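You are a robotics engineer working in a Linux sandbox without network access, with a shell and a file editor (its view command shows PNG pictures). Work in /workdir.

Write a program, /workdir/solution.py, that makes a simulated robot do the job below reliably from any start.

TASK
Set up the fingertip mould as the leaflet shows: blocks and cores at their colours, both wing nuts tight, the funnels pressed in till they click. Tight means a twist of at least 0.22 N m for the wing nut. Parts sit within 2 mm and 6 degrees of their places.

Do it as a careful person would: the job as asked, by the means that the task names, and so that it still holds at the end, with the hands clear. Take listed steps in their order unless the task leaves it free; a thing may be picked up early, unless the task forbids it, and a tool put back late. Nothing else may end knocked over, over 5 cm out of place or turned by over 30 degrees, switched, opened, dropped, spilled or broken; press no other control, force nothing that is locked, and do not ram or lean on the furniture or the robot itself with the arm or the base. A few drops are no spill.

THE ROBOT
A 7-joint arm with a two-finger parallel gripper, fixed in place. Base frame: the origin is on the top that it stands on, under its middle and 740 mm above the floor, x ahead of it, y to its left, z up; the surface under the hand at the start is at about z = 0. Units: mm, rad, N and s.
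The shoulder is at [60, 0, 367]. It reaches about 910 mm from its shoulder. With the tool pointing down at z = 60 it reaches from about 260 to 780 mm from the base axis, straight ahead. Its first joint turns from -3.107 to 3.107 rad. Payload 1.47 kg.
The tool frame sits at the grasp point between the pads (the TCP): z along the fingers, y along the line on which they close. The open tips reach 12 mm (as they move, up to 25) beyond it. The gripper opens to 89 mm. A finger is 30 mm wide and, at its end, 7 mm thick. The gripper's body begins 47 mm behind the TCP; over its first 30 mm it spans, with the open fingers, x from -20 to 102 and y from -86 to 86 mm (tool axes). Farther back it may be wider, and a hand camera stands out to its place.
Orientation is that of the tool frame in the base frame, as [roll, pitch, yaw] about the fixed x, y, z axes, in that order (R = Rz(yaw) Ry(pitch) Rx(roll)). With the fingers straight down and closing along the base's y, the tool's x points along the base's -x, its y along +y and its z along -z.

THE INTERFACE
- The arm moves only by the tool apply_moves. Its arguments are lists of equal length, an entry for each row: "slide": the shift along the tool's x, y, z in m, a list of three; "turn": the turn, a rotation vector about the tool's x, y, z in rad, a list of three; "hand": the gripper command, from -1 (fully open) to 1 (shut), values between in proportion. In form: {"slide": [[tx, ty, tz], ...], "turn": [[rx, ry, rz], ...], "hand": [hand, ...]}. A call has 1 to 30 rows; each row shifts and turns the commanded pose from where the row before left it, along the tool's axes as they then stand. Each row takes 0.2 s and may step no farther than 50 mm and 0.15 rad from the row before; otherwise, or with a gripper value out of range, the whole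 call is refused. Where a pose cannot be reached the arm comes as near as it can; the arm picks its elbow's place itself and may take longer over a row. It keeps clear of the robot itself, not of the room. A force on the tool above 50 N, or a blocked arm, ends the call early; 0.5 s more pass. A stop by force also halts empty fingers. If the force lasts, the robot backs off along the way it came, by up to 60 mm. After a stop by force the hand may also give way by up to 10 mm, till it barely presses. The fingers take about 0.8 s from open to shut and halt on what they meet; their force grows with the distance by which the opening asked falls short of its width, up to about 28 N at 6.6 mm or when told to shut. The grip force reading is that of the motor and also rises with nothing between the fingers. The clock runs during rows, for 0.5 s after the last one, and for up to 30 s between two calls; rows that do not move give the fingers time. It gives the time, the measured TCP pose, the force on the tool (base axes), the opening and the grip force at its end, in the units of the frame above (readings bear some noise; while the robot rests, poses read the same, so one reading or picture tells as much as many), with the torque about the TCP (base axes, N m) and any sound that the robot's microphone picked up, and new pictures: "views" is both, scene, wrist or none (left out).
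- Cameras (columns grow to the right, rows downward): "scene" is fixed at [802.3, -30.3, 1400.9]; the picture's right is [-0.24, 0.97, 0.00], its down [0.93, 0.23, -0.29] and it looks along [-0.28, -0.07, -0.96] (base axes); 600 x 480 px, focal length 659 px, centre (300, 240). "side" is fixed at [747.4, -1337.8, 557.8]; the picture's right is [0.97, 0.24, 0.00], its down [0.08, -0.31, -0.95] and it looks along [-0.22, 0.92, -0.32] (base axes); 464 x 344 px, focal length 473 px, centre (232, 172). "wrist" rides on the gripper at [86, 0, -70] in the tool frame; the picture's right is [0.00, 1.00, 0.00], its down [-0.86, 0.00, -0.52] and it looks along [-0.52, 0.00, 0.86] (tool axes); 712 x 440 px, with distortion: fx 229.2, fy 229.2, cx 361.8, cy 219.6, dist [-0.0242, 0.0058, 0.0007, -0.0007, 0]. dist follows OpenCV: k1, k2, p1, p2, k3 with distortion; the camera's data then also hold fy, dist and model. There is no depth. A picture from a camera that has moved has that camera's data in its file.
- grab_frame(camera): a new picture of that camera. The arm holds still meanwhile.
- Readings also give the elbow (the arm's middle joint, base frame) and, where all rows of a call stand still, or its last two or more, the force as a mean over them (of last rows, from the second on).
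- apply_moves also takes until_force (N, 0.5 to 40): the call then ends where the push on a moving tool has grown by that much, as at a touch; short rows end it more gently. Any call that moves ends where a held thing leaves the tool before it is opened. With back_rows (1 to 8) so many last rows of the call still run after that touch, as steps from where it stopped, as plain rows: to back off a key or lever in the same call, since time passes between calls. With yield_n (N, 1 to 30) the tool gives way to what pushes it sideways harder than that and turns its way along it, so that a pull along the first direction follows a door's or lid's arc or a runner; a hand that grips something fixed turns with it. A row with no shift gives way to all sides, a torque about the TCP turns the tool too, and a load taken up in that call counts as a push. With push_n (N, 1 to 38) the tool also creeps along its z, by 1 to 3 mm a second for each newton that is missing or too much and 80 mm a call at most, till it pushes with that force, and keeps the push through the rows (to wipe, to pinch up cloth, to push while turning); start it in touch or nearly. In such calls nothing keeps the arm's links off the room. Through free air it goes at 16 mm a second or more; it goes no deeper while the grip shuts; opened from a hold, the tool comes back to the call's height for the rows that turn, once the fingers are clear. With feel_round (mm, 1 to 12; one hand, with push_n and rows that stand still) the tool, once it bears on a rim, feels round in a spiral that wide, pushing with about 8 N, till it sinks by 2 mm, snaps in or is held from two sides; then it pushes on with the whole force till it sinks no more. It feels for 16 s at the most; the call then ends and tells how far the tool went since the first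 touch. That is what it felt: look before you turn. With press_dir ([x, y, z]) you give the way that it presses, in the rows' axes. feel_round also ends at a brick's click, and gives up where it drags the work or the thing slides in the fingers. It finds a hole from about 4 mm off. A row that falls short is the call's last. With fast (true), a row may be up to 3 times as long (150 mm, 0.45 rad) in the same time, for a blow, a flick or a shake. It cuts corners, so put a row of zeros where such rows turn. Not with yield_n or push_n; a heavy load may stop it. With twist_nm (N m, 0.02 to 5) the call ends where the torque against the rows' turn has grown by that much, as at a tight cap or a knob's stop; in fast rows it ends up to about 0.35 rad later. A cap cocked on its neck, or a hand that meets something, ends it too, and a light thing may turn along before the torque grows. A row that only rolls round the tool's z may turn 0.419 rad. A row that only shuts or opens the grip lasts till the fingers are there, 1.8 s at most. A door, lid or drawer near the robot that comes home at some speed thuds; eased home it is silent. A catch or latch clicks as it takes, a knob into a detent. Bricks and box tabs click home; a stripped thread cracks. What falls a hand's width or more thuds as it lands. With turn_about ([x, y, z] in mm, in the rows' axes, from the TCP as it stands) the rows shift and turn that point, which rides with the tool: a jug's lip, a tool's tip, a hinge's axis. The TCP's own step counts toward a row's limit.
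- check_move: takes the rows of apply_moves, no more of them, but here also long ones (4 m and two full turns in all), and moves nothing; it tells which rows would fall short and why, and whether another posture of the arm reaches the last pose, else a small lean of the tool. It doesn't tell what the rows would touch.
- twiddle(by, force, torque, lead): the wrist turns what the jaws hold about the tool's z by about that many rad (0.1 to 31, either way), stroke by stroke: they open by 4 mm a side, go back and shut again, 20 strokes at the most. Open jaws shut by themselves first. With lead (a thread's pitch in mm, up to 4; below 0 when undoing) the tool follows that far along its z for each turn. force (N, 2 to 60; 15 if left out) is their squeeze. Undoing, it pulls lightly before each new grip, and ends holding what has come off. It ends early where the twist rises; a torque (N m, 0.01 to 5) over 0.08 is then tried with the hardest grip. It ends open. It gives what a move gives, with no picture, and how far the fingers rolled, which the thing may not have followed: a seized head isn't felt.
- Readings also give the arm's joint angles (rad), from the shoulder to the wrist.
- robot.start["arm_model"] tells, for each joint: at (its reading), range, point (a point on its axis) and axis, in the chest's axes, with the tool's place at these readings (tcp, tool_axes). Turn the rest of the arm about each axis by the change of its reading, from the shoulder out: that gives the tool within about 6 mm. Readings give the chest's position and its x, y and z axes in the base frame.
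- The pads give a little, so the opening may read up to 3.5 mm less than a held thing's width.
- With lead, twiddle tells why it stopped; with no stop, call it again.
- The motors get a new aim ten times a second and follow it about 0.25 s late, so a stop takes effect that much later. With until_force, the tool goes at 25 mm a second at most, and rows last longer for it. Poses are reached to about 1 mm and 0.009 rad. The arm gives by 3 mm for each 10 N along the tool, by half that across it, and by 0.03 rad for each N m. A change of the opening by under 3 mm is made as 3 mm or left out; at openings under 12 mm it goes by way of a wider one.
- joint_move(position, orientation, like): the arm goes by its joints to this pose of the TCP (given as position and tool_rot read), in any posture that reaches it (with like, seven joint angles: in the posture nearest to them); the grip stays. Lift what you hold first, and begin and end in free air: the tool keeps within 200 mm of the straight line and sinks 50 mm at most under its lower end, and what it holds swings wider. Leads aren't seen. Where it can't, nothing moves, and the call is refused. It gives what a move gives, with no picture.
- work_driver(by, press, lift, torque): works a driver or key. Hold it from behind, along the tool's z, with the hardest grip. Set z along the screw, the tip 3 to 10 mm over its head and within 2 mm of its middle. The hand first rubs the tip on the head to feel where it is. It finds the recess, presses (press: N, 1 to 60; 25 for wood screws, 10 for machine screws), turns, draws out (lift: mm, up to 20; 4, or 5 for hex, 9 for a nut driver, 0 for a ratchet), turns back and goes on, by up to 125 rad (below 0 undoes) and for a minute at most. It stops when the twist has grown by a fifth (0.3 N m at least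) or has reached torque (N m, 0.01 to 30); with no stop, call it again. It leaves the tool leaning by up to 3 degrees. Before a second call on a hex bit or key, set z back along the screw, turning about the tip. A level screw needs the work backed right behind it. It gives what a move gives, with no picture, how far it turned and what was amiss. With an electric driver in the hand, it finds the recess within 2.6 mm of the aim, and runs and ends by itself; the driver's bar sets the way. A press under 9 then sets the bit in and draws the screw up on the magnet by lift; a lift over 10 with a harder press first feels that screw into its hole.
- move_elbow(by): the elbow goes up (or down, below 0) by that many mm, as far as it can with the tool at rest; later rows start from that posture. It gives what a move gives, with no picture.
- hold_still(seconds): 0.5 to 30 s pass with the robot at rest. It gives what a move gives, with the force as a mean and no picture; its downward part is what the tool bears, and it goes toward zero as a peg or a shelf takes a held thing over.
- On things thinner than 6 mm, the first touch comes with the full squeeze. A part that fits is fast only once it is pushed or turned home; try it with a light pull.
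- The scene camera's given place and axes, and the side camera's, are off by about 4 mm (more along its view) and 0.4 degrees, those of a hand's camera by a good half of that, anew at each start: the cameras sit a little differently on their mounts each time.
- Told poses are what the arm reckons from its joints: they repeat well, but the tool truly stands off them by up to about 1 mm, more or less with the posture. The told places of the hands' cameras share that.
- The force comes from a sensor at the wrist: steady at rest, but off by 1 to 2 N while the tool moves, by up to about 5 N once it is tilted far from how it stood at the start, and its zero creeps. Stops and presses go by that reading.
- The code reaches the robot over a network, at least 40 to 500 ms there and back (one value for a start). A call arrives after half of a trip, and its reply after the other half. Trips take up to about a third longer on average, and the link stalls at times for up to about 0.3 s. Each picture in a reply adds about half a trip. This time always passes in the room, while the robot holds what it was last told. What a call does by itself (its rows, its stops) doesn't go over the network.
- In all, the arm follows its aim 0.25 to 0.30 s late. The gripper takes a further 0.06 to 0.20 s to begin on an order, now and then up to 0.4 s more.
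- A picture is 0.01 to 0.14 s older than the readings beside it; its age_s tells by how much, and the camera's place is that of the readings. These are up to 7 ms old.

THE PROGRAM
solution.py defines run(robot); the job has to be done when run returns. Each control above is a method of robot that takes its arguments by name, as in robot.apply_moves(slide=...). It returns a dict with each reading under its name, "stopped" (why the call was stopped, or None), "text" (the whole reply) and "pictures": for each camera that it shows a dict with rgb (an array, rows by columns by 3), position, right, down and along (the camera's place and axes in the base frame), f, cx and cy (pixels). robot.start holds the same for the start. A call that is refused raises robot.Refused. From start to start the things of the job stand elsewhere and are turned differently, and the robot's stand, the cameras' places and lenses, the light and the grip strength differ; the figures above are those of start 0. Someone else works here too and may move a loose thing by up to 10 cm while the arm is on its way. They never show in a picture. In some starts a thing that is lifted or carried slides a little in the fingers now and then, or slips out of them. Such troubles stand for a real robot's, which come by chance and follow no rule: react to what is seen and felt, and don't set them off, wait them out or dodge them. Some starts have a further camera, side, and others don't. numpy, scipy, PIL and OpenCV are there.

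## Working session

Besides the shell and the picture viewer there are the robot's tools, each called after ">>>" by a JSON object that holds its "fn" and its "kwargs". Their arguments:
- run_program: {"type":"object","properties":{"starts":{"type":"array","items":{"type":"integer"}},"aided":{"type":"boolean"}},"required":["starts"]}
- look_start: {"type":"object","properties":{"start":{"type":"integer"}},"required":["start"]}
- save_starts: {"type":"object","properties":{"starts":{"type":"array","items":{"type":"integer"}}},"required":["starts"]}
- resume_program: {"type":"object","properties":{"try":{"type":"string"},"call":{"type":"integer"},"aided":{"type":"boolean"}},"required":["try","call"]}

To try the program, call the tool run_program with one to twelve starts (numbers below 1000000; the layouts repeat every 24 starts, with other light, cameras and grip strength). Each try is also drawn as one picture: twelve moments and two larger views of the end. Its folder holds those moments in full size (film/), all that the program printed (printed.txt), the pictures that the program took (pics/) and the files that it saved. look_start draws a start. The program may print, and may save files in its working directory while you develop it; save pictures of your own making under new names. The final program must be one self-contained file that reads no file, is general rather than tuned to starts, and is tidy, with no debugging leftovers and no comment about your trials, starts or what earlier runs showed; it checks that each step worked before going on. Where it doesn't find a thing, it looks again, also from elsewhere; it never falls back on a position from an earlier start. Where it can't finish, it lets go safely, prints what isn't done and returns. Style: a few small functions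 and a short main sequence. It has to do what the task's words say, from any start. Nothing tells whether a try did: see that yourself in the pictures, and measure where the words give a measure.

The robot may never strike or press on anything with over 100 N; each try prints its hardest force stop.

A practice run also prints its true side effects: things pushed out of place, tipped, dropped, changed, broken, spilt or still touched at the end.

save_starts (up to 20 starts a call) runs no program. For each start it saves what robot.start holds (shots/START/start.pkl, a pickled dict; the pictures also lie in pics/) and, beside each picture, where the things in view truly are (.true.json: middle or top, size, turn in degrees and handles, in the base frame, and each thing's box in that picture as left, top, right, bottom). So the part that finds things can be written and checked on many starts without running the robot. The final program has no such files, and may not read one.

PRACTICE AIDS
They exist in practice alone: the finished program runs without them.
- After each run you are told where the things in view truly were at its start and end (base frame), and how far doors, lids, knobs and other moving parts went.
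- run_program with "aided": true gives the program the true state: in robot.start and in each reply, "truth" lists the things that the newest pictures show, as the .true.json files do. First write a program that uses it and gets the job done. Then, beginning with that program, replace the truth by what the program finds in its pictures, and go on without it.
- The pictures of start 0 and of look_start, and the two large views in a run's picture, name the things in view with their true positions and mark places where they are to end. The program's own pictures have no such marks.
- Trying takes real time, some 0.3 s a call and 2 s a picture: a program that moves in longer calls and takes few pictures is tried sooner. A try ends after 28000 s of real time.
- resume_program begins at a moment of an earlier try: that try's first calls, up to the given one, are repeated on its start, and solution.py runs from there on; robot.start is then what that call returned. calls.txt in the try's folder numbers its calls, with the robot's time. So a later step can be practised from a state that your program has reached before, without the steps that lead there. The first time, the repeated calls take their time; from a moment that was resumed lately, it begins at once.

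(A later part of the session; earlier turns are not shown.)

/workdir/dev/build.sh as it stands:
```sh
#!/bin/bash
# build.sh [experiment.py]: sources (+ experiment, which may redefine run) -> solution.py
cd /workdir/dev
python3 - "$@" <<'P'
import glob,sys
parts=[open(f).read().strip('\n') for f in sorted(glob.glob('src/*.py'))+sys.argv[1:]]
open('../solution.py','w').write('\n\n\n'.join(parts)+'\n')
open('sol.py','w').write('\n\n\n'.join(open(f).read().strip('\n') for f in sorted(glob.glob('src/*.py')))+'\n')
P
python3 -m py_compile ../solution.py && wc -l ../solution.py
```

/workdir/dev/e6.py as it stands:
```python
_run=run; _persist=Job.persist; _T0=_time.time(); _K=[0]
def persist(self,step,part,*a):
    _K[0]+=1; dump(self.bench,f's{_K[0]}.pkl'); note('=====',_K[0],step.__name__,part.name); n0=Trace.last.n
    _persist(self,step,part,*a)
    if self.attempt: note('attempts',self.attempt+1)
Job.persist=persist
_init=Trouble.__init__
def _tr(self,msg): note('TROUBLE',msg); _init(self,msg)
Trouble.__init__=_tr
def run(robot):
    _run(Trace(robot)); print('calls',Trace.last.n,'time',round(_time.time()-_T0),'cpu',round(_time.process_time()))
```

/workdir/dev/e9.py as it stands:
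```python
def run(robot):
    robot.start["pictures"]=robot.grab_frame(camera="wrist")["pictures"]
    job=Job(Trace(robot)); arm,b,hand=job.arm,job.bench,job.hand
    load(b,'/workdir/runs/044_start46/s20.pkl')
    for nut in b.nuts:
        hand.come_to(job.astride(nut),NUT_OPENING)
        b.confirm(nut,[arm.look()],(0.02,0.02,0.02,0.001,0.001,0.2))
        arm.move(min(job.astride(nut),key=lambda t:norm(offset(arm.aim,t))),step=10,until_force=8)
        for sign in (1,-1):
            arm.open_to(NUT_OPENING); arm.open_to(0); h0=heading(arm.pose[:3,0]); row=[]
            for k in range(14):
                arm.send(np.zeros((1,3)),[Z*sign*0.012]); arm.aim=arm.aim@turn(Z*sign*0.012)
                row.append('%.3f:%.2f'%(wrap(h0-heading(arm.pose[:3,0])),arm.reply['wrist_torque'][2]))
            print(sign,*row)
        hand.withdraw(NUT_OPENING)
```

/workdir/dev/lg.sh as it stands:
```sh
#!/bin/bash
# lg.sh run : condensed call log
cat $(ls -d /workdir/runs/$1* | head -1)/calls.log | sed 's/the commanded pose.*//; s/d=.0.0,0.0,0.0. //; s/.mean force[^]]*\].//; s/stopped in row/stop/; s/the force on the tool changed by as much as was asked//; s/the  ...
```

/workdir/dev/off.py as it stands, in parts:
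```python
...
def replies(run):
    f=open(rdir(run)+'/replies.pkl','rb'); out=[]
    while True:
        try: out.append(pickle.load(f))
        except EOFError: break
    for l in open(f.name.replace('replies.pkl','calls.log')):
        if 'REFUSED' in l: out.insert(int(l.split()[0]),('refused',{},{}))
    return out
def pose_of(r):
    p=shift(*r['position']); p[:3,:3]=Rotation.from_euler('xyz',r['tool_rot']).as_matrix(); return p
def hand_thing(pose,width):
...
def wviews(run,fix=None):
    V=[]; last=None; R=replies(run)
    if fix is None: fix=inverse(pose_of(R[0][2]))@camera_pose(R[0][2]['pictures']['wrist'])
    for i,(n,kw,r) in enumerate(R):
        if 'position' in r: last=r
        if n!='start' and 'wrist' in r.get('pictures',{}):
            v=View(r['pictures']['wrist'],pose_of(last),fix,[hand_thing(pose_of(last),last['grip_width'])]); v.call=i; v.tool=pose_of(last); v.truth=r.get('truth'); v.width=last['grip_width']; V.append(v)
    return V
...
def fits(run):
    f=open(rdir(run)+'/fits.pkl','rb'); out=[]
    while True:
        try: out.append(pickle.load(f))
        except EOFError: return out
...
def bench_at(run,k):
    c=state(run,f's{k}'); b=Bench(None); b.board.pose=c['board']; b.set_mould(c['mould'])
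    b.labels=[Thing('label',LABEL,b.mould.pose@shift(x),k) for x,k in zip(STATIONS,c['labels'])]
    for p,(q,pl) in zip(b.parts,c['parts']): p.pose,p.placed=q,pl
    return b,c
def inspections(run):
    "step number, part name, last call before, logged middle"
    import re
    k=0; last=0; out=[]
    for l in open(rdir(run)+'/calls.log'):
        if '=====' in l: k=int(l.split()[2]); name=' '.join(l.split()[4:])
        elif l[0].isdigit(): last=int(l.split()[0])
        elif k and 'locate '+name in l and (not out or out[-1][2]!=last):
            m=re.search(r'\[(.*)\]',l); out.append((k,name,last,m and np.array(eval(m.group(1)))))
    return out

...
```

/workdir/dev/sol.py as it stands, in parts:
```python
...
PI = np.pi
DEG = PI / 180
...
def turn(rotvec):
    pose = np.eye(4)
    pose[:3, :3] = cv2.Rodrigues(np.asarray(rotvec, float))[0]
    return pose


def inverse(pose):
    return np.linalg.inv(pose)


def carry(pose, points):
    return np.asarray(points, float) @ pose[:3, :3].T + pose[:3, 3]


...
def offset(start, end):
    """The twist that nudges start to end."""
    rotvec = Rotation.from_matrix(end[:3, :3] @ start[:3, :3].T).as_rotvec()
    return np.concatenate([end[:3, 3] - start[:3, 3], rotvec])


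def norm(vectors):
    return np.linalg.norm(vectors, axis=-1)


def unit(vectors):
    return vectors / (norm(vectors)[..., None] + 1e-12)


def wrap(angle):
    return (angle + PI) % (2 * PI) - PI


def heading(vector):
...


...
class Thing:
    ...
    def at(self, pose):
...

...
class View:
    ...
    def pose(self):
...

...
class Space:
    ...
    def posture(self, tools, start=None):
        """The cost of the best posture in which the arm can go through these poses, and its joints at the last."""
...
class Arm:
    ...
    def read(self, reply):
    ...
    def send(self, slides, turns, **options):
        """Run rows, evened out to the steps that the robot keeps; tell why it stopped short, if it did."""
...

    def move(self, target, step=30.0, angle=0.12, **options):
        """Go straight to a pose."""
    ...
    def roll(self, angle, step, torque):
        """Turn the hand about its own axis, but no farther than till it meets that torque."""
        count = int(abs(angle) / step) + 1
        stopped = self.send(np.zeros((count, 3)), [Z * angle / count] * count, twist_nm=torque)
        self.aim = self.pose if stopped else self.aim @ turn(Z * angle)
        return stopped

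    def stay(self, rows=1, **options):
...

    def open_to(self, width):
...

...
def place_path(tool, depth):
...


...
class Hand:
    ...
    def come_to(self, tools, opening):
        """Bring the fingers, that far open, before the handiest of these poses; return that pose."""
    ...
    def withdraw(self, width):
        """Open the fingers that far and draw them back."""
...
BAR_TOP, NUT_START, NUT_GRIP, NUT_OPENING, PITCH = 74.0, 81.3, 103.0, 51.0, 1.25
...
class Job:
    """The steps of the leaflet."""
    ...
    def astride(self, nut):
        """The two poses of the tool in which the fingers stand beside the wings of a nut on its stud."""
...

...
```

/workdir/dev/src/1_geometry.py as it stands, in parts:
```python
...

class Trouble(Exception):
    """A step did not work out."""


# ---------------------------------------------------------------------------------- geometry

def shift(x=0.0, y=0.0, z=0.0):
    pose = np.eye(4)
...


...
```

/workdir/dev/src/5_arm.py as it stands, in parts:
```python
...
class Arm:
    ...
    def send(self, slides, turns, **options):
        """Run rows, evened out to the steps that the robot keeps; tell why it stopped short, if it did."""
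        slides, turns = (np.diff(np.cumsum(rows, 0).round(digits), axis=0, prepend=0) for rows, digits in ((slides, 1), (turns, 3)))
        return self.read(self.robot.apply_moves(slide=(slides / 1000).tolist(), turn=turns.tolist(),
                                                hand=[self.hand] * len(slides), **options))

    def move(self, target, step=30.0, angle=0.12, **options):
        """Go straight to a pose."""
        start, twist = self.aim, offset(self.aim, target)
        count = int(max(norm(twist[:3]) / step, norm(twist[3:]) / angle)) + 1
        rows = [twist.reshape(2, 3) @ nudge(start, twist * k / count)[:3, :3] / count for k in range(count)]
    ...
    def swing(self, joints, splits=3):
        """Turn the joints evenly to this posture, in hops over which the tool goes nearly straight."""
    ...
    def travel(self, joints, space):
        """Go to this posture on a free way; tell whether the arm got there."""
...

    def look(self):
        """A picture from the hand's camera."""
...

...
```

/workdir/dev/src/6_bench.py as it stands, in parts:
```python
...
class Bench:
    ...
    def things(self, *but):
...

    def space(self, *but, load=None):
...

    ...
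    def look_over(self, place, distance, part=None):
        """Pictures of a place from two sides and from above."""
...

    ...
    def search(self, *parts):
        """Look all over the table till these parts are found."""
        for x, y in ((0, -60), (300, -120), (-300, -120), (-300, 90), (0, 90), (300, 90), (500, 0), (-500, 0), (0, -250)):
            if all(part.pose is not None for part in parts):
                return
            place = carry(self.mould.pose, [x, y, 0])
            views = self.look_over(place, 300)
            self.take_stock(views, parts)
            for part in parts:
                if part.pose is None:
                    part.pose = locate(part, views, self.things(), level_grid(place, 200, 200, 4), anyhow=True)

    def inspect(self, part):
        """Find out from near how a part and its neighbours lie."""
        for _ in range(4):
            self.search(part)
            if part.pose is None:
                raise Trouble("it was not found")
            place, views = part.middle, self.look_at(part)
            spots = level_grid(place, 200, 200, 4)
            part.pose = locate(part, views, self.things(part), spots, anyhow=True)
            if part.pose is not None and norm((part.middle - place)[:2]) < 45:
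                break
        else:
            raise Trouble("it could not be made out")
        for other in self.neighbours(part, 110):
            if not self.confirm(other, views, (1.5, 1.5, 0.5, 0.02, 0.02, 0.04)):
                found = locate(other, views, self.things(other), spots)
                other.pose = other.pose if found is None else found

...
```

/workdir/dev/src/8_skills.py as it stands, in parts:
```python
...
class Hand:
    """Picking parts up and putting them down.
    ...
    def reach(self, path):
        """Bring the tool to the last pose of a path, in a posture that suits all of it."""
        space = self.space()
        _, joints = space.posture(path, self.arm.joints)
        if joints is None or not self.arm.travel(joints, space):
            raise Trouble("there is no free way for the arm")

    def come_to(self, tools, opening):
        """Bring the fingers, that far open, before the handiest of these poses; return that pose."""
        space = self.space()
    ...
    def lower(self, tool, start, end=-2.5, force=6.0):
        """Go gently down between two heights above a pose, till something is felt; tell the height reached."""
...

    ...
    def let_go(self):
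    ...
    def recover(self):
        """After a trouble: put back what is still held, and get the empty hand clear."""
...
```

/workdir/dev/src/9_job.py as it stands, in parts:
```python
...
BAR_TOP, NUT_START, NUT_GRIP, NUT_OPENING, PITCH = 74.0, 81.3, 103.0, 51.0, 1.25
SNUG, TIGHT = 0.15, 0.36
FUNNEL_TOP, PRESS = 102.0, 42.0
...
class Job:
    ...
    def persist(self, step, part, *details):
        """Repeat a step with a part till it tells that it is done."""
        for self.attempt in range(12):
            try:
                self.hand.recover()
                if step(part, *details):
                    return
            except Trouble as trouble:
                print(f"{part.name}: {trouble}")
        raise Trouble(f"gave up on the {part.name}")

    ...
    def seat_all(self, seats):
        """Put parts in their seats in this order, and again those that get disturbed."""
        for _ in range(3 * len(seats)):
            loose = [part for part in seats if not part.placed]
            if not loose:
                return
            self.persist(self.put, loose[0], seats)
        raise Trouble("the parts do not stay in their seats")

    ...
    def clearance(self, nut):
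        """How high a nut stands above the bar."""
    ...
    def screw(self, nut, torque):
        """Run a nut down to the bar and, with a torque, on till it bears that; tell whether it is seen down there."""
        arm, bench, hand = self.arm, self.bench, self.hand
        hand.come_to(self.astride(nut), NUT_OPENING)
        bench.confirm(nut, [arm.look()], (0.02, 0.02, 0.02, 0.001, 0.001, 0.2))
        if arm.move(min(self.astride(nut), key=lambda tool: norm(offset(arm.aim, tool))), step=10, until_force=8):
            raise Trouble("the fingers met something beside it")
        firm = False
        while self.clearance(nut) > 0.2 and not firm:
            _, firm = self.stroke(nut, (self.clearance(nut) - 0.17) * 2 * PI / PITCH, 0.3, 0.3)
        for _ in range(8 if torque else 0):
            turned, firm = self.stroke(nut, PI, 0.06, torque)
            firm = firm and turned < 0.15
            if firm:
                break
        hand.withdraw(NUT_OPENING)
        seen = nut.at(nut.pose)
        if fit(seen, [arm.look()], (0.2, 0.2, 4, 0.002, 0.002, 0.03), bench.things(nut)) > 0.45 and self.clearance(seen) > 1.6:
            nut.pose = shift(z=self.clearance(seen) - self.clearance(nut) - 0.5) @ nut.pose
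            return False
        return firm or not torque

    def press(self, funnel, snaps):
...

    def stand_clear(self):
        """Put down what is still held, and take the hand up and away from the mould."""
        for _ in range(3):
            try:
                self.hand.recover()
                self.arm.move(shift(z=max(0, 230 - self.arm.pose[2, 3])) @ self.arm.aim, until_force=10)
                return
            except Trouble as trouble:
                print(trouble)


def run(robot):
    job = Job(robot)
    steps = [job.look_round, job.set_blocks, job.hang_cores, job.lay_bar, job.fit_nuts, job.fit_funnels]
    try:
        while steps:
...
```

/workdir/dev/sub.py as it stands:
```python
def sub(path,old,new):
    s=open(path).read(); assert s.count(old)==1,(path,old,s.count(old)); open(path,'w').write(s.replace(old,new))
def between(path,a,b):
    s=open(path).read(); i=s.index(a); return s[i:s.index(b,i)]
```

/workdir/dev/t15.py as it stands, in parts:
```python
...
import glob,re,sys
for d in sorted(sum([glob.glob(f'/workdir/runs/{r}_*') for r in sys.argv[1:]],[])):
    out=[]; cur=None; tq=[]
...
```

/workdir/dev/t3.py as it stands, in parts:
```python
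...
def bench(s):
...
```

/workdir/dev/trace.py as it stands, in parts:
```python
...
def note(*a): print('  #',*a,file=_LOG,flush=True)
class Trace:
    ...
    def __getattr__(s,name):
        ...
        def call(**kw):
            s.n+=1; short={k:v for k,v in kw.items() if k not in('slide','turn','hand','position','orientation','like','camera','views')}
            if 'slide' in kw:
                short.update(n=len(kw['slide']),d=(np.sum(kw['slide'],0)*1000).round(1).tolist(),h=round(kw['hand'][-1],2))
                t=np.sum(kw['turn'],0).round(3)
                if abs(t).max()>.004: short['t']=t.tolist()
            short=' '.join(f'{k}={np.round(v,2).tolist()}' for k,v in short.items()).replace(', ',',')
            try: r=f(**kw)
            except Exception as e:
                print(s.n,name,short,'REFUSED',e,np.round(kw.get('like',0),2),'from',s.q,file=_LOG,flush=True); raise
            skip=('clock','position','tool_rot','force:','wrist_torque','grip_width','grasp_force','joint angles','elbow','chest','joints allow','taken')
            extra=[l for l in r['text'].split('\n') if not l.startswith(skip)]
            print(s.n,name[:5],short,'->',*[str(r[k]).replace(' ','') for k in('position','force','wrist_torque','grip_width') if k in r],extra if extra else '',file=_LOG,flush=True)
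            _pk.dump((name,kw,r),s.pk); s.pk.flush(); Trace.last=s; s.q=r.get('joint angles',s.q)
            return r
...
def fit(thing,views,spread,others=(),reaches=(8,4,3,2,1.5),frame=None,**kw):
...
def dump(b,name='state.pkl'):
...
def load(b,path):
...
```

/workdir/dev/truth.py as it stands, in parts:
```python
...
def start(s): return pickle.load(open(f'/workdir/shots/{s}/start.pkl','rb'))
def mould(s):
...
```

>>> {"fn": "resume_program", "kwargs": {"try": "044_start46", "call": 578, "aided": true}}

```text
start 46: the program ran to its end; ended at 1281 s after 77 calls; force stops 0; side effects: none; picture: runs/045_start46/film.png
truly, at the start (base frame, mm): cavity block middle [438.0, 235.0, 18.0], turned -139.0 degrees; finger core middle [553.0, 90.0, 21.0], turned 110.0 degrees; cavity block middle [670.0, 303.0, 18.0], turned -147.0 degrees; finger core middle [762.0, 23.0, 21.0], turned 148.0 degrees; cavity block middle [375.0, 110.0, 18.0], turned 143.0 degrees; finger core middle [627.0, 109.0, 12.0], turned -83.0 degrees; core plate middle [640.0, 39.0, 16.0], turned -135.0 degrees; keeper bar middle [357.0, -244.0, 17.0], turned -135.0 degrees; wing nut middle [293.0, 11.0, 9.0], turned 34.0 degrees; wing nut middle [215.0, -340.0, 9.0], turned 99.0 degrees; pouring funnel middle [332.0, -151.0, 11.0], turned -4.0 degrees; pouring funnel middle [237.0, -230.0, 36.0], turned -135.0 degrees; pouring funnel middle [351.0, -323.0, 11.0], turned 103.0 degrees
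truly, at the end (base frame, mm): cavity block middle [459.0, 21.0, 26.0], turned 45.0 degrees; finger core middle [455.0, 27.0, 43.0], turned -136.0 degrees; cavity block middle [418.0, -21.0, 26.0], turned 45.0 degrees; finger core middle [412.0, -16.0, 43.0], turned -135.0 degrees; cavity block middle [375.0, -64.0, 26.0], turned -135.0 degrees; finger core middle [370.0, -58.0, 43.0], turned -134.0 degrees; core plate middle [417.0, -21.0, 48.0], turned -135.0 degrees; keeper bar middle [412.0, -17.0, 69.0], turned 45.0 degrees; wing nut middle [489.0, 60.0, 85.0], turned -37.0 degrees; wing nut middle [336.0, -93.0, 85.0], turned -152.0 degrees; pouring funnel middle [470.0, 11.0, 74.0], turned -95.0 degrees; pouring funnel middle [384.0, -73.0, 74.0], turned 162.0 degrees; pouring funnel middle [427.0, -31.0, 74.0], turned -96.0 degrees; leaflet middle [593.0, -218.0, 133.0], turned -136.0 degrees
1 0.005:0.13 0.021:0.17 0.026:0.16 0.044:0.07 0.054:0.16 0.066:0.15 0.082:0.14 0.089:0.14 0.105:0.12 0.113:0.06 0.133:0.06 0.140:0.05 0.154:0.11 0.162:0.07
-1 -0.003:-0.14 -0.017:-0.16 -0.030:-0.11 -0.045:-0.19 -0.050:-0.14 -0.067:-0.18 -0.074:-0.18 -0.090:-0.11 -0.104:-0.09 -0.113:-0.16 -0.127:-0.07 -0.136:-0.15 -0.151:-0.14 -0.160:-0.13
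1 0.010:0.17 0.022:0.30 0.031:0.34 0.040:0.40 0.049:0.39 0.061:0.58 0.074:0.60 0.080:0.55 0.092:0.58 0.105:0.60 0.115:0.57 0.129:0.67 0.139:0.62 0.152:0.64
-1 -0.006:0.23 -0.011:0.16 -0.020:0.00 -0.026:-0.14 -0.041:-0.15 -0.053:-0.21 -0.065:-0.19 -0.076:-0.20 -0.088:-0.25 -0.100:-0.20 -0.110:-0.25 -0.122:-0.22 -0.135:-0.22 -0.147:-0.23
```

```bash
cd /workdir/dev; cat > t16.py <<'E'
from off import *
run=sys.argv[1]; R=replies(run); lo=int(sys.argv[2]) if len(sys.argv)>2 else 0
for i,(n,kw,r) in enumerate(R):
    if kw.get('twist_nm') and kw['twist_nm']!=0.2 and i>=lo:
        p=R[i-1][2]; t=(heading(pose_of(p)[:3,0])-heading(pose_of(r)[:3,0])+1)%(2*PI)-1
        if kw['twist_nm']==0.3 and not r['stopped']: continue
        print(i,np.round(r['position'][:2]),kw['twist_nm'],'asked %.2f'%np.sum(kw['turn'],0)[2],'turned %.2f'%t,'w',r['grip_width'],'before',p['wrist_torque'][2],p['force'],'after',r['wrist_torque'][2],(r['stopped'] or '')[:17])
E
python3 t16.py 044_start46; ./lg.sh 045_start46 | sed -n '1,12p;38,46p' | cut -c1-140
```

```text
423 [335. -93.] 0.15 asked 1.79 turned 1.31 w 16.0 before -0.01 [-0.3, 0.2, 0.0] after -0.07 stopped in row 23
427 [335. -93.] 0.15 asked 1.79 turned 0.05 w 16.0 before 0.05 [-3.2, -1.0, 2.7] after -0.08 stopped in row 3:
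438 [489.  60.] 0.36 asked 1.79 turned 1.79 w 16.0 before 0.01 [-0.5, 0.3, 0.0] after -0.03 
442 [489.  60.] 0.36 asked 1.79 turned 0.79 w 16.0 before -0.01 [-0.5, 0.5, 0.1] after -0.1 stopped in row 14
446 [489.  60.] 0.36 asked 1.21 turned 0.07 w 16.0 before -0.03 [-0.4, 0.1, -0.2] after -0.19 stopped in row 3:
458 [335. -93.] 0.36 asked 1.79 turned 0.02 w 16.0 before -0.03 [0.3, -0.8, -0.1] after -0.22 stopped in row 2:
1 n=1 h=-0.15 -> [384.3,-73.2,230] [-0.8,0.2,0] [-0.01,-0.1,0.02] 50.8 []
2 joint  -> [488.5,60.5,162.4] [-0.9,0.2,-0.1] [0,-0.11,0.02] 50.8 
3 n=1 h=-0.15 -> [489,60.2,162.6] [-0.8,0.1,-0.4] [-0.01,-0.11,0.03] 50.8 []
  # fit wing nut 0.77 [ 0.  0. -0.] [-0.   -0.   20.88]
4 until_force=8 n=7 d=[0,0,60] h=-0.15 t=[0,0,-0.36] -> [488.5,60.2,103.1] [-0.7,0.5,-0.3] [-0.02,-0.12,0.03] 50.8 
5 n=1 h=-0.15 -> [488.3,60.2,103.2] [-0.4,0.5,-0.2] [-0.03,-0.05,0.03] 50.8 []
6 n=1 h=1.0 -> [488.4,60.3,103.1] [-0.5,0.9,-0.1] [-0.09,-0.05,0.06] 16.7 []
7 n=1 h=1.0 t=[0,0,0.01] -> [488.4,60.3,103.1] [-0.8,0.4,0.3] [-0.07,-0.05,0.13] 16.7 
8 n=1 h=1.0 t=[0,0,0.01] -> [488.3,60.3,103.1] [-0.5,0.4,0.2] [-0.03,-0.11,0.17] 16.7 
9 n=1 h=1.0 t=[0,0,0.01] -> [488.4,60.3,103.1] [-1.4,2.6,0.3] [0.02,-0.08,0.16] 16.7 
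10 n=1 h=1.0 t=[0,0,0.01] -> [488.5,60.2,103.1] [-0.8,0.7,0.1] [-0.01,-0.09,0.07] 16.7 
11 n=1 h=1.0 t=[0,0,0.01] -> [488.5,60.2,103.1] [-0.9,0.2,-0.2] [-0.02,-0.12,0.16] 16.7 
37 n=1 h=-0.15 -> [488.8,60.3,102.9] [-0.8,1.2,-0.2] [0,-0.11,0] 50.8 []
38 n=5 d=[0,0,-60] h=-0.15 -> [488.7,60.2,163.8] [-0.6,0.2,-0.4] [-0.01,-0.08,0.02] 50.8 
39 n=1 h=-0.15 -> [488.8,60.3,163.4] [-0.7,0,-0.4] [0.01,-0.1,0.02] 50.8 []
40 joint  -> [335.5,-92.6,163.5] [-0.6,0.1,-0.2] [0.01,-0.07,0.03] 50.8 
41 n=1 h=-0.15 -> [335.7,-92.6,163.5] [-0.6,0.2,-0.3] [0,-0.08,0.03] 50.8 []
  # fit wing nut 0.33 [0. 0. 0.] [ 0.   -0.    3.26]
42 until_force=8 n=7 d=[0,0,60] h=-0.15 -> [335.9,-93,103.3] [-0.8,0,-0.2] [0.03,-0.11,0.03] 50.8 
43 n=1 h=-0.15 -> [335.9,-93,103.4] [-0.5,0.1,-0.4] [0,-0.07,0.03] 50.8 []
44 n=1 h=1.0 -> [335.8,-92.7,103.3] [-1.1,0.7,0.9] [0.01,-0.02,-0.01] 16.0 []
```

```bash
cd /workdir/dev; cat > t9.py <<'E'
from off import *
R=replies('045_start46')
for i in (3,4,5,6,7,13,20,21,22,23,36,37,39,43,44,45,58,59,60,61,74):
    n,kw,r=R[i]; print(i,round(heading(pose_of(r)[:3,0])/DEG,1),r['position'],r['grip_width'],r['grasp_force'],r['wrist_torque'],[ (t['centre'],t.get('turn'),t.get('turned')) for t in r.get('truth',[]) if t['name']=='wing nut'] if 'pictures' in r and r['pictures'] else '')
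print([t for t in R[3][2]['truth'] if t['name']=='wing nut'])
R=replies('044_start46')
for i in range(432,452):
    n,kw,r=R[i]
    if 'position' in r: print(i,round(heading(pose_of(r)[:3,0])/DEG,1),r['position'],r['grip_width'],r['grasp_force'],r['wrist_torque'],[[v for k,v in t.items() if 'turn' in k] for t in r.get('truth',[]) if t['name']=='wing nut'] if r.get('pictures') else '')
E
python3 t9.py
```

```text
3 120.2 [489.0, 60.2, 162.6] 50.8 0.1 [-0.01, -0.11, 0.03] [([489.0, 60.0, 85.0], None, None), ([336.0, -93.0, 85.0], None, None)]
4 141.0 [488.5, 60.2, 103.1] 50.8 0.0 [-0.02, -0.12, 0.03] 
5 141.0 [488.3, 60.2, 103.2] 50.8 0.1 [-0.03, -0.05, 0.03] 
6 141.0 [488.4, 60.3, 103.1] 16.7 28.1 [-0.09, -0.05, 0.06] 
7 140.7 [488.4, 60.3, 103.1] 16.7 27.6 [-0.07, -0.05, 0.13] 
13 136.3 [488.4, 60.3, 103.1] 16.7 27.7 [-0.05, -0.07, 0.14] 
20 131.7 [488.4, 60.3, 103.1] 16.7 27.8 [-0.04, -0.04, 0.07] 
21 131.6 [488.4, 60.3, 103.1] 50.8 0.1 [0.02, -0.08, 0.03] 
22 131.4 [488.4, 60.2, 103.0] 16.7 27.9 [-0.03, -0.06, 0.09] 
23 131.6 [488.4, 60.2, 103.0] 16.7 28.2 [0.09, -0.11, -0.14] 
36 140.6 [488.8, 60.0, 103.0] 16.7 28.2 [0.08, -0.11, -0.13] 
37 141.2 [488.8, 60.3, 102.9] 50.8 0.1 [0.0, -0.11, 0.0] 
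39 141.2 [488.8, 60.3, 163.4] 50.8 0.1 [0.01, -0.1, 0.02] 
43 -167.3 [335.9, -93.0, 103.4] 50.8 0.1 [0.0, -0.07, 0.03] 
44 -167.3 [335.8, -92.7, 103.3] 16.0 28.1 [0.01, -0.02, -0.01] 
45 -167.9 [335.9, -92.7, 103.3] 16.0 27.6 [-0.06, -0.1, 0.17] 
58 -176.0 [335.9, -92.6, 103.2] 16.4 28.5 [0.08, -0.33, 0.64] 
59 -177.1 [335.9, -92.6, 103.1] 51.1 0.0 [-0.01, -0.12, 0.03] 
60 -176.4 [335.9, -92.6, 103.1] 16.4 28.5 [-0.07, -0.02, 0.47] 
61 -176.1 [335.9, -92.6, 103.1] 16.0 28.4 [0.0, -0.07, 0.23] 
74 -168.0 [335.7, -92.7, 103.1] 16.4 28.1 [0.01, -0.05, -0.23] 
[{'name': 'wing nut', 'centre': [489.0, 60.0, 85.0], 'size': [40.0, 17.0, 22.0], 'yaw': -39.0, 'tilt': 0, 'foot_top_z': [74.0, 96.0]}, {'name': 'wing nut', 'centre': [336.0, -93.0, 85.0], 'size': [40.0, 17.0, 22.0], 'yaw': -147.0, 'tilt': 0, 'foot_top_z': [74.0, 96.0]}]
432 92.5 [488.8, 60.3, 163.0] 51.1 0.0 [-0.06, -0.04, 0.01] 
433 92.4 [488.6, 59.8, 163.1] 51.1 0.0 [-0.03, -0.06, 0.01] [[], []]
434 92.0 [488.7, 59.4, 103.2] 51.1 0.0 [0.0, -0.03, 0.01] 
435 92.0 [488.6, 59.3, 103.3] 51.1 0.1 [-0.05, -0.03, 0.0] 
436 92.0 [488.6, 59.3, 103.3] 51.1 0.1 [0.0, -0.04, 0.0] 
437 92.0 [488.6, 59.3, 103.3] 16.7 27.5 [-0.02, -0.02, 0.01] 
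438 -10.5 [489.2, 59.7, 103.0] 16.0 27.8 [-0.07, -0.02, -0.03] 
439 -10.5 [489.1, 59.7, 102.9] 51.1 0.1 [-0.01, -0.03, 0.0] 
440 -10.5 [489.1, 59.7, 102.9] 51.1 0.1 [-0.03, -0.06, 0.01] 
441 -10.5 [489.1, 59.7, 102.8] 16.0 27.6 [-0.09, -0.07, -0.01] 
442 -56.0 [488.8, 59.6, 102.7] 16.0 27.6 [-0.1, -0.01, -0.1] 
443 -55.5 [488.8, 59.7, 102.7] 51.1 0.0 [-0.02, -0.06, 0.01] 
444 -55.5 [488.8, 59.7, 102.7] 51.1 0.1 [-0.02, -0.07, 0.01] 
445 -55.5 [488.7, 59.8, 102.5] 16.0 28.4 [0.05, -0.08, -0.03] 
446 -59.4 [488.7, 59.6, 102.5] 16.0 27.4 [0.05, -0.08, -0.19] 
447 -58.8 [488.8, 59.6, 102.5] 51.1 0.1 [-0.04, -0.06, 0.0] 
448 -58.7 [488.3, 60.3, 162.6] 51.1 0.1 [-0.04, -0.1, 0.01] 
449 -58.8 [488.5, 60.3, 162.6] 51.1 0.0 [-0.04, -0.05, 0.01] [[], []]
450 -58.8 [488.5, 60.3, 162.6] 51.1 0.1 [-0.01, -0.05, 0.01] 
451 -166.3 [335.6, -92.1, 163.5] 51.1 0.1 [-0.05, -0.09, 0.01] 
```

```bash
cd /workdir/dev; cat > e9.py <<'E'
def run(robot):
    robot.start["pictures"]=robot.grab_frame(camera="wrist")["pictures"]
    job=Job(Trace(robot)); arm,b,hand=job.arm,job.bench,job.hand
    load(b,'/workdir/runs/044_start46/s20.pkl')
    for nut in b.nuts:
        nut.pose=nut.pose@turn(Z*0.35)
        hand.come_to(job.astride(nut),NUT_OPENING)
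        arm.move(min(job.astride(nut),key=lambda t:norm(offset(arm.aim,t))),step=10,until_force=8)
        for sign in (1,-1):
            arm.open_to(NUT_OPENING); arm.move(min(job.astride(nut),key=lambda t:norm(offset(arm.aim,t)))@turn(Z*sign*0.25)); arm.open_to(0); h0=heading(arm.pose[:3,0]); row=[]
            for k in range(12):
                arm.send(np.zeros((1,3)),[Z*sign*0.02]); arm.aim=arm.aim@turn(Z*sign*0.02)
                row.append('%.2f:%.2f'%(wrap(h0-heading(arm.pose[:3,0])),arm.reply['wrist_torque'][2]))
            arm.open_to(NUT_OPENING); arm.stay(views='scene')
            print(sign,*row,[t['yaw'] for t in arm.reply['truth'] if t['name']=='wing nut'])
        hand.withdraw(NUT_OPENING)
E
./build.sh trace.py e9.py
```

```text
1812 ../solution.py
```

>>> {"fn": "resume_program", "kwargs": {"try": "044_start46", "call": 578, "aided": true}}

```text
start 46: the program ran to its end; ended at 1284 s after 79 calls; force stops 0; side effects: none; picture: runs/046_start46/film.png
truly, at the start (base frame, mm): cavity block middle [438.0, 235.0, 18.0], turned -139.0 degrees; finger core middle [553.0, 90.0, 21.0], turned 110.0 degrees; cavity block middle [670.0, 303.0, 18.0], turned -147.0 degrees; finger core middle [762.0, 23.0, 21.0], turned 148.0 degrees; cavity block middle [375.0, 110.0, 18.0], turned 143.0 degrees; finger core middle [627.0, 109.0, 12.0], turned -83.0 degrees; core plate middle [640.0, 39.0, 16.0], turned -135.0 degrees; keeper bar middle [357.0, -244.0, 17.0], turned -135.0 degrees; wing nut middle [293.0, 11.0, 9.0], turned 34.0 degrees; wing nut middle [215.0, -340.0, 9.0], turned 99.0 degrees; pouring funnel middle [332.0, -151.0, 11.0], turned -4.0 degrees; pouring funnel middle [237.0, -230.0, 36.0], turned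 -135.0 degrees; pouring funnel middle [351.0, -323.0, 11.0], turned 103.0 degrees
truly, at the end (base frame, mm): cavity block middle [459.0, 21.0, 26.0], turned 45.0 degrees; finger core middle [455.0, 27.0, 43.0], turned -136.0 degrees; cavity block middle [418.0, -21.0, 26.0], turned 45.0 degrees; finger core middle [412.0, -16.0, 43.0], turned -135.0 degrees; cavity block middle [375.0, -64.0, 26.0], turned -135.0 degrees; finger core middle [370.0, -58.0, 43.0], turned -134.0 degrees; core plate middle [417.0, -21.0, 48.0], turned -135.0 degrees; keeper bar middle [412.0, -17.0, 69.0], turned 45.0 degrees; wing nut middle [489.0, 60.0, 85.0], turned -34.0 degrees; wing nut middle [336.0, -93.0, 85.0], turned -142.0 degrees; pouring funnel middle [470.0, 11.0, 74.0], turned -95.0 degrees; pouring funnel middle [384.0, -73.0, 74.0], turned 162.0 degrees; pouring funnel middle [427.0, -31.0, 74.0], turned -96.0 degrees; leaflet middle [593.0, -218.0, 133.0], turned -136.0 degrees
1 0.02:0.00 0.04:0.03 0.06:-0.03 0.08:0.05 0.09:0.06 0.11:0.26 0.13:0.44 0.15:0.39 0.17:0.45 0.18:0.42 0.21:0.52 0.23:0.50 [-45.0, -147.0]
-1 -0.01:-0.11 -0.03:-0.24 -0.04:-0.36 -0.06:-0.25 -0.08:-0.25 -0.10:-0.19 -0.12:-0.30 -0.15:-0.31 -0.17:-0.25 -0.19:-0.26 -0.21:-0.24 -0.23:-0.21 [-34.0, -147.0]
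1 0.02:0.05 0.04:0.03 0.06:-0.02 0.08:0.01 0.10:0.07 0.11:0.18 0.13:0.38 0.14:0.52 0.16:0.55 0.18:0.61 0.20:0.62 0.22:0.62 [-34.0, -152.0]
-1 -0.02:-0.01 -0.03:-0.11 -0.05:-0.29 -0.07:-0.31 -0.08:-0.45 -0.10:-0.44 -0.12:-0.45 -0.15:-0.46 -0.17:-0.46 -0.19:-0.39 -0.21:-0.38 -0.22:-0.37 [-34.0, -142.0]
```

```bash
cd /workdir/dev; cat > t17.py <<'E'
"aim errors by truth"
from off import *
import os
names={'block':'cavity block','core':'finger core','plate':'core plate','bar':'keeper bar','nut':'wing nut','funnel':'pouring funnel'}
rows=[]
for d in sorted(sum([glob.glob(f'/workdir/runs/{r}_*') for r in sys.argv[1:]],[])):
    run=os.path.basename(d); R=replies(run); L=open(d+'/calls.log').read().split('\n'); end=[r['truth'] for _,_,r in R if r.get('truth') and r.get('pictures')]
    b,c=bench_at(run,1); M=b.mould.pose; F=fits(run); name=None; look=None
    for l in L:
        if '=====' in l: name=l.split()[-1]
        if not l[:1].isdigit(): continue
        i=int(l.split()[0]); n,kw,r=R[i]
        if r.get('pictures'): look=i
        if kw.get('until_force') in (9.0,10.0) and i-look<=2 and r['grip_width']>3 and kw['hand'][-1]==1:
            T0,T1=pose_of(R[look][2]),pose_of(r); tr=[t for t in R[look][2]['truth'] if t['name']==names[name]]
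            if not tr: continue
            t=min(tr,key=lambda t:norm(np.array(t['centre'])-T0[:3,3])); p=carry(T1@inverse(T0),t['centre'])
            later=[np.array(u['centre']) for e in end[::-1] for u in e if u['name']==names[name] and norm((np.array(u['centre'])-p)[:2])<4 and u['centre'][2]<p[2]-5]
            if later: rows.append((name,run,i,(p-later[0])[:2],T1,[f for f in F if f[0]==look and f[1] in('mould','core plate')]))
pickle.dump(rows,open('t17.pkl','wb'))
for k in names:
    S=[r for r in rows if r[0]==k]; E=np.array([r[3] for r in S]); Tl=np.array([[r[3]@unit(r[4][:2,0]),r[3]@unit(r[4][:2,1])] for r in S]); Rad=np.array([[r[3]@unit(r[4][:2,3]),np.cross(np.append(unit(r[4][:2,3]),0),np.append(r[3],0))[2]] for r in S])
    print(k,len(S),'base',E.mean(0).round(2),E.std(0).round(2),'tool',Tl.mean(0).round(2),Tl.std(0).round(2),'radial',Rad.mean(0).round(2),'toolx.basex',np.mean([r[4][0,0] for r in S]).round(2),'fit dz',np.mean([(f[3]-f[2])[2,3] for r in S for f in r[5]]).round(2))
E
python3 t17.py 041 044
```

```text
block 74 base [-0.05 -0.06] [0.6  0.72] tool [ 0.04 -0.1 ] [0.68 0.64] radial [ 0.02 -0.09] toolx.basex -0.01 fit dz -0.21
core 72 base [ 0.09 -0.06] [0.79 0.58] tool [0.23 0.24] [0.72 0.58] radial [ 0.1  -0.09] toolx.basex -0.14 fit dz 0.1
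plate 24 base [0.05 0.2 ] [0.48 0.61] tool [-0.03 -0.04] [0.52 0.62] radial [-0.    0.22] toolx.basex 0.23 fit dz 0.36
bar 24 base [ 0.16 -0.33] [0.91 0.65] tool [-0.07  0.19] [0.98 0.62] radial [ 0.35 -0.35] toolx.basex 0.04 fit dz -0.27
nut 46 base [-0.09  0.02] [0.77 0.76] tool [-0.34 -0.03] [0.88 0.54] radial [-0.08 -0.06] toolx.basex -0.0 fit dz -0.15
funnel 74 base [ 0.12 -0.21] [0.79 0.85] tool [-0.26  0.07] [0.94 0.66] radial [ 0.18 -0.19] toolx.basex 0.1 fit dz 0.12
```

```bash
cd /workdir/dev; cat > /tmp/ed.py <<'E'
import sys; sys.path.insert(0,'/workdir/dev')
from sub import *
sub('src/1_geometry.py','''class Trouble(Exception):
    """A step did not work out."""
''','''class Trouble(Exception):
    """A step did not work out, but may at another attempt."""


class Failure(Exception):
    """The job cannot be finished."""
''')
sub('src/5_arm.py','''        return self.read(self.robot.apply_moves(slide=(slides / 1000).tolist(), turn=turns.tolist(),
                                                hand=[self.hand] * len(slides), **options))
''','''        try:
            return self.read(self.robot.apply_moves(slide=(slides / 1000).tolist(), turn=turns.tolist(),
                                                    hand=[self.hand] * len(slides), **options))
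        except self.robot.Refused as refusal:
            self.aim = self.pose
            raise Trouble(f"a move was refused ({refusal})")
''')
sub('src/6_bench.py','''        for x, y in ((0, -60), (300, -120), (-300, -120), (-300, 90), (0, 90), (300, 90), (500, 0), (-500, 0), (0, -250)):
''','''        places = (0, -60), (300, -120), (-300, -120), (-300, 90), (0, 90), (300, 90), (500, 0), (-500, 0), (0, -250)
        for distance, (x, y) in product((300, 220), places):
''')
sub('src/6_bench.py','views = self.look_over(place, 300)','views = self.look_over(place, distance)')
sub('src/6_bench.py','raise Trouble("it was not found")','raise Failure(f"the {part.name} was not found")')
sub('src/8_skills.py','''        space = self.space()
        _, joints = space.posture(path, self.arm.joints)
        if joints is None or not self.arm.travel(joints, space):
            raise Trouble("there is no free way for the arm")
''','''        space = self.space()
        for _ in range(3):
            _, joints = space.posture(path, self.arm.joints)
            if joints is not None and self.arm.travel(joints, space):
                return
        raise Trouble("there is no free way for the arm")
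''')
sub('src/9_job.py','raise Trouble(f"gave up on the {part.name}")','raise Failure(f"gave up on the {part.name}")')
sub('src/9_job.py','raise Trouble("the parts do not stay in their seats")','raise Failure("the parts do not stay in their seats")')
sub('src/9_job.py','''    except Trouble as trouble:
        print(f"Stopped''','''    except (Trouble, Failure) as trouble:
        print(f"Stopped''')
sub('src/9_job.py','''        seen = nut.at(nut.pose)
        if fit(seen, [arm.look()], (0.2, 0.2, 4, 0.002, 0.002, 0.03), bench.things(nut)) > 0.45 and self.clearance(seen) > 1.6:
            nut.pose = shift(z=self.clearance(seen) - self.clearance(nut) - 0.5) @ nut.pose
            return False
        return firm or not torque
''','''        return self.is_down(nut) and (firm or not torque)

    def is_down(self, nut):
        """Look how the nut stands, its wings maybe lagging behind the fingers; tell that nothing shows it above the bar."""
        view, guesses = self.arm.look(), [nut.at(nut.pose @ turn(Z * lag)) for lag in (0, WING_LAG)]
        merits = [fit(guess, [view], (0.2, 0.2, 4, 0.002, 0.002, 0.1), self.bench.things(nut)) for guess in guesses]
        seen = guesses[np.argmax(merits)]
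        high = max(merits) > 0.45 and self.clearance(seen) > 1.6
        if max(merits) > 0.45:
            rise = self.clearance(seen) - self.clearance(nut) - 0.5 if high else 0
            nut.pose = shift(*nut.pose[:3, 3] + Z * rise) @ turn(Z * heading(seen.pose[:3, 0]))
        return not high
''')
sub('src/9_job.py','SNUG, TIGHT = 0.15, 0.36','SNUG, TIGHT, WING_LAG = 0.15, 0.36, 0.35')
old=between('src/9_job.py','    def stand_clear','def run(')
sub('src/9_job.py',old,'''    def stand_clear(self):
        """Put down what is still held, and take the hand up and away from the mould."""
        for last_resort in (False, False, True):
            try:
                if last_resort and self.arm.load_width:
                    self.hand.lower(shift(z=-self.arm.aim[2, 3]) @ self.arm.aim, 10, force=4.0)
                    self.hand.let_go()
                self.hand.recover()
                self.arm.move(shift(z=max(0, 230 - self.arm.pose[2, 3])) @ self.arm.aim, until_force=10)
                return
            except Trouble as trouble:
                print(trouble)


''')
E
python3 /tmp/ed.py; cat > e10.py <<'E'
_hover=Hand.hover; _dropped=set(); _rng=np.random.default_rng(5)
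def hover(self,support=None):
    if self.part not in _dropped:
        _dropped.add(self.part); goal=self.plan.goal; space=self.space(); arm=self.arm
        _,q=space.posture(place_path(goal.pose@inverse(self.held),goal.depth),arm.joints)
        route=q is not None and space.route(arm.joints,q,arm.width)
        if route:
            k=_rng.integers(len(route))
            for via in route[:k]: arm.swing(via)
            arm.swing(arm.joints+(route[k]-arm.joints)*_rng.uniform(0.05,0.95))
            note('DROP',self.part.name,arm.pose[:3,3]); arm.open_to(arm.width+14); arm.open_to(0)
            raise Trouble('dropped for the test')
    return _hover(self,support)
Hand.hover=hover
E
./build.sh trace.py e6.py e10.py
```

```text
1844 ../solution.py
```

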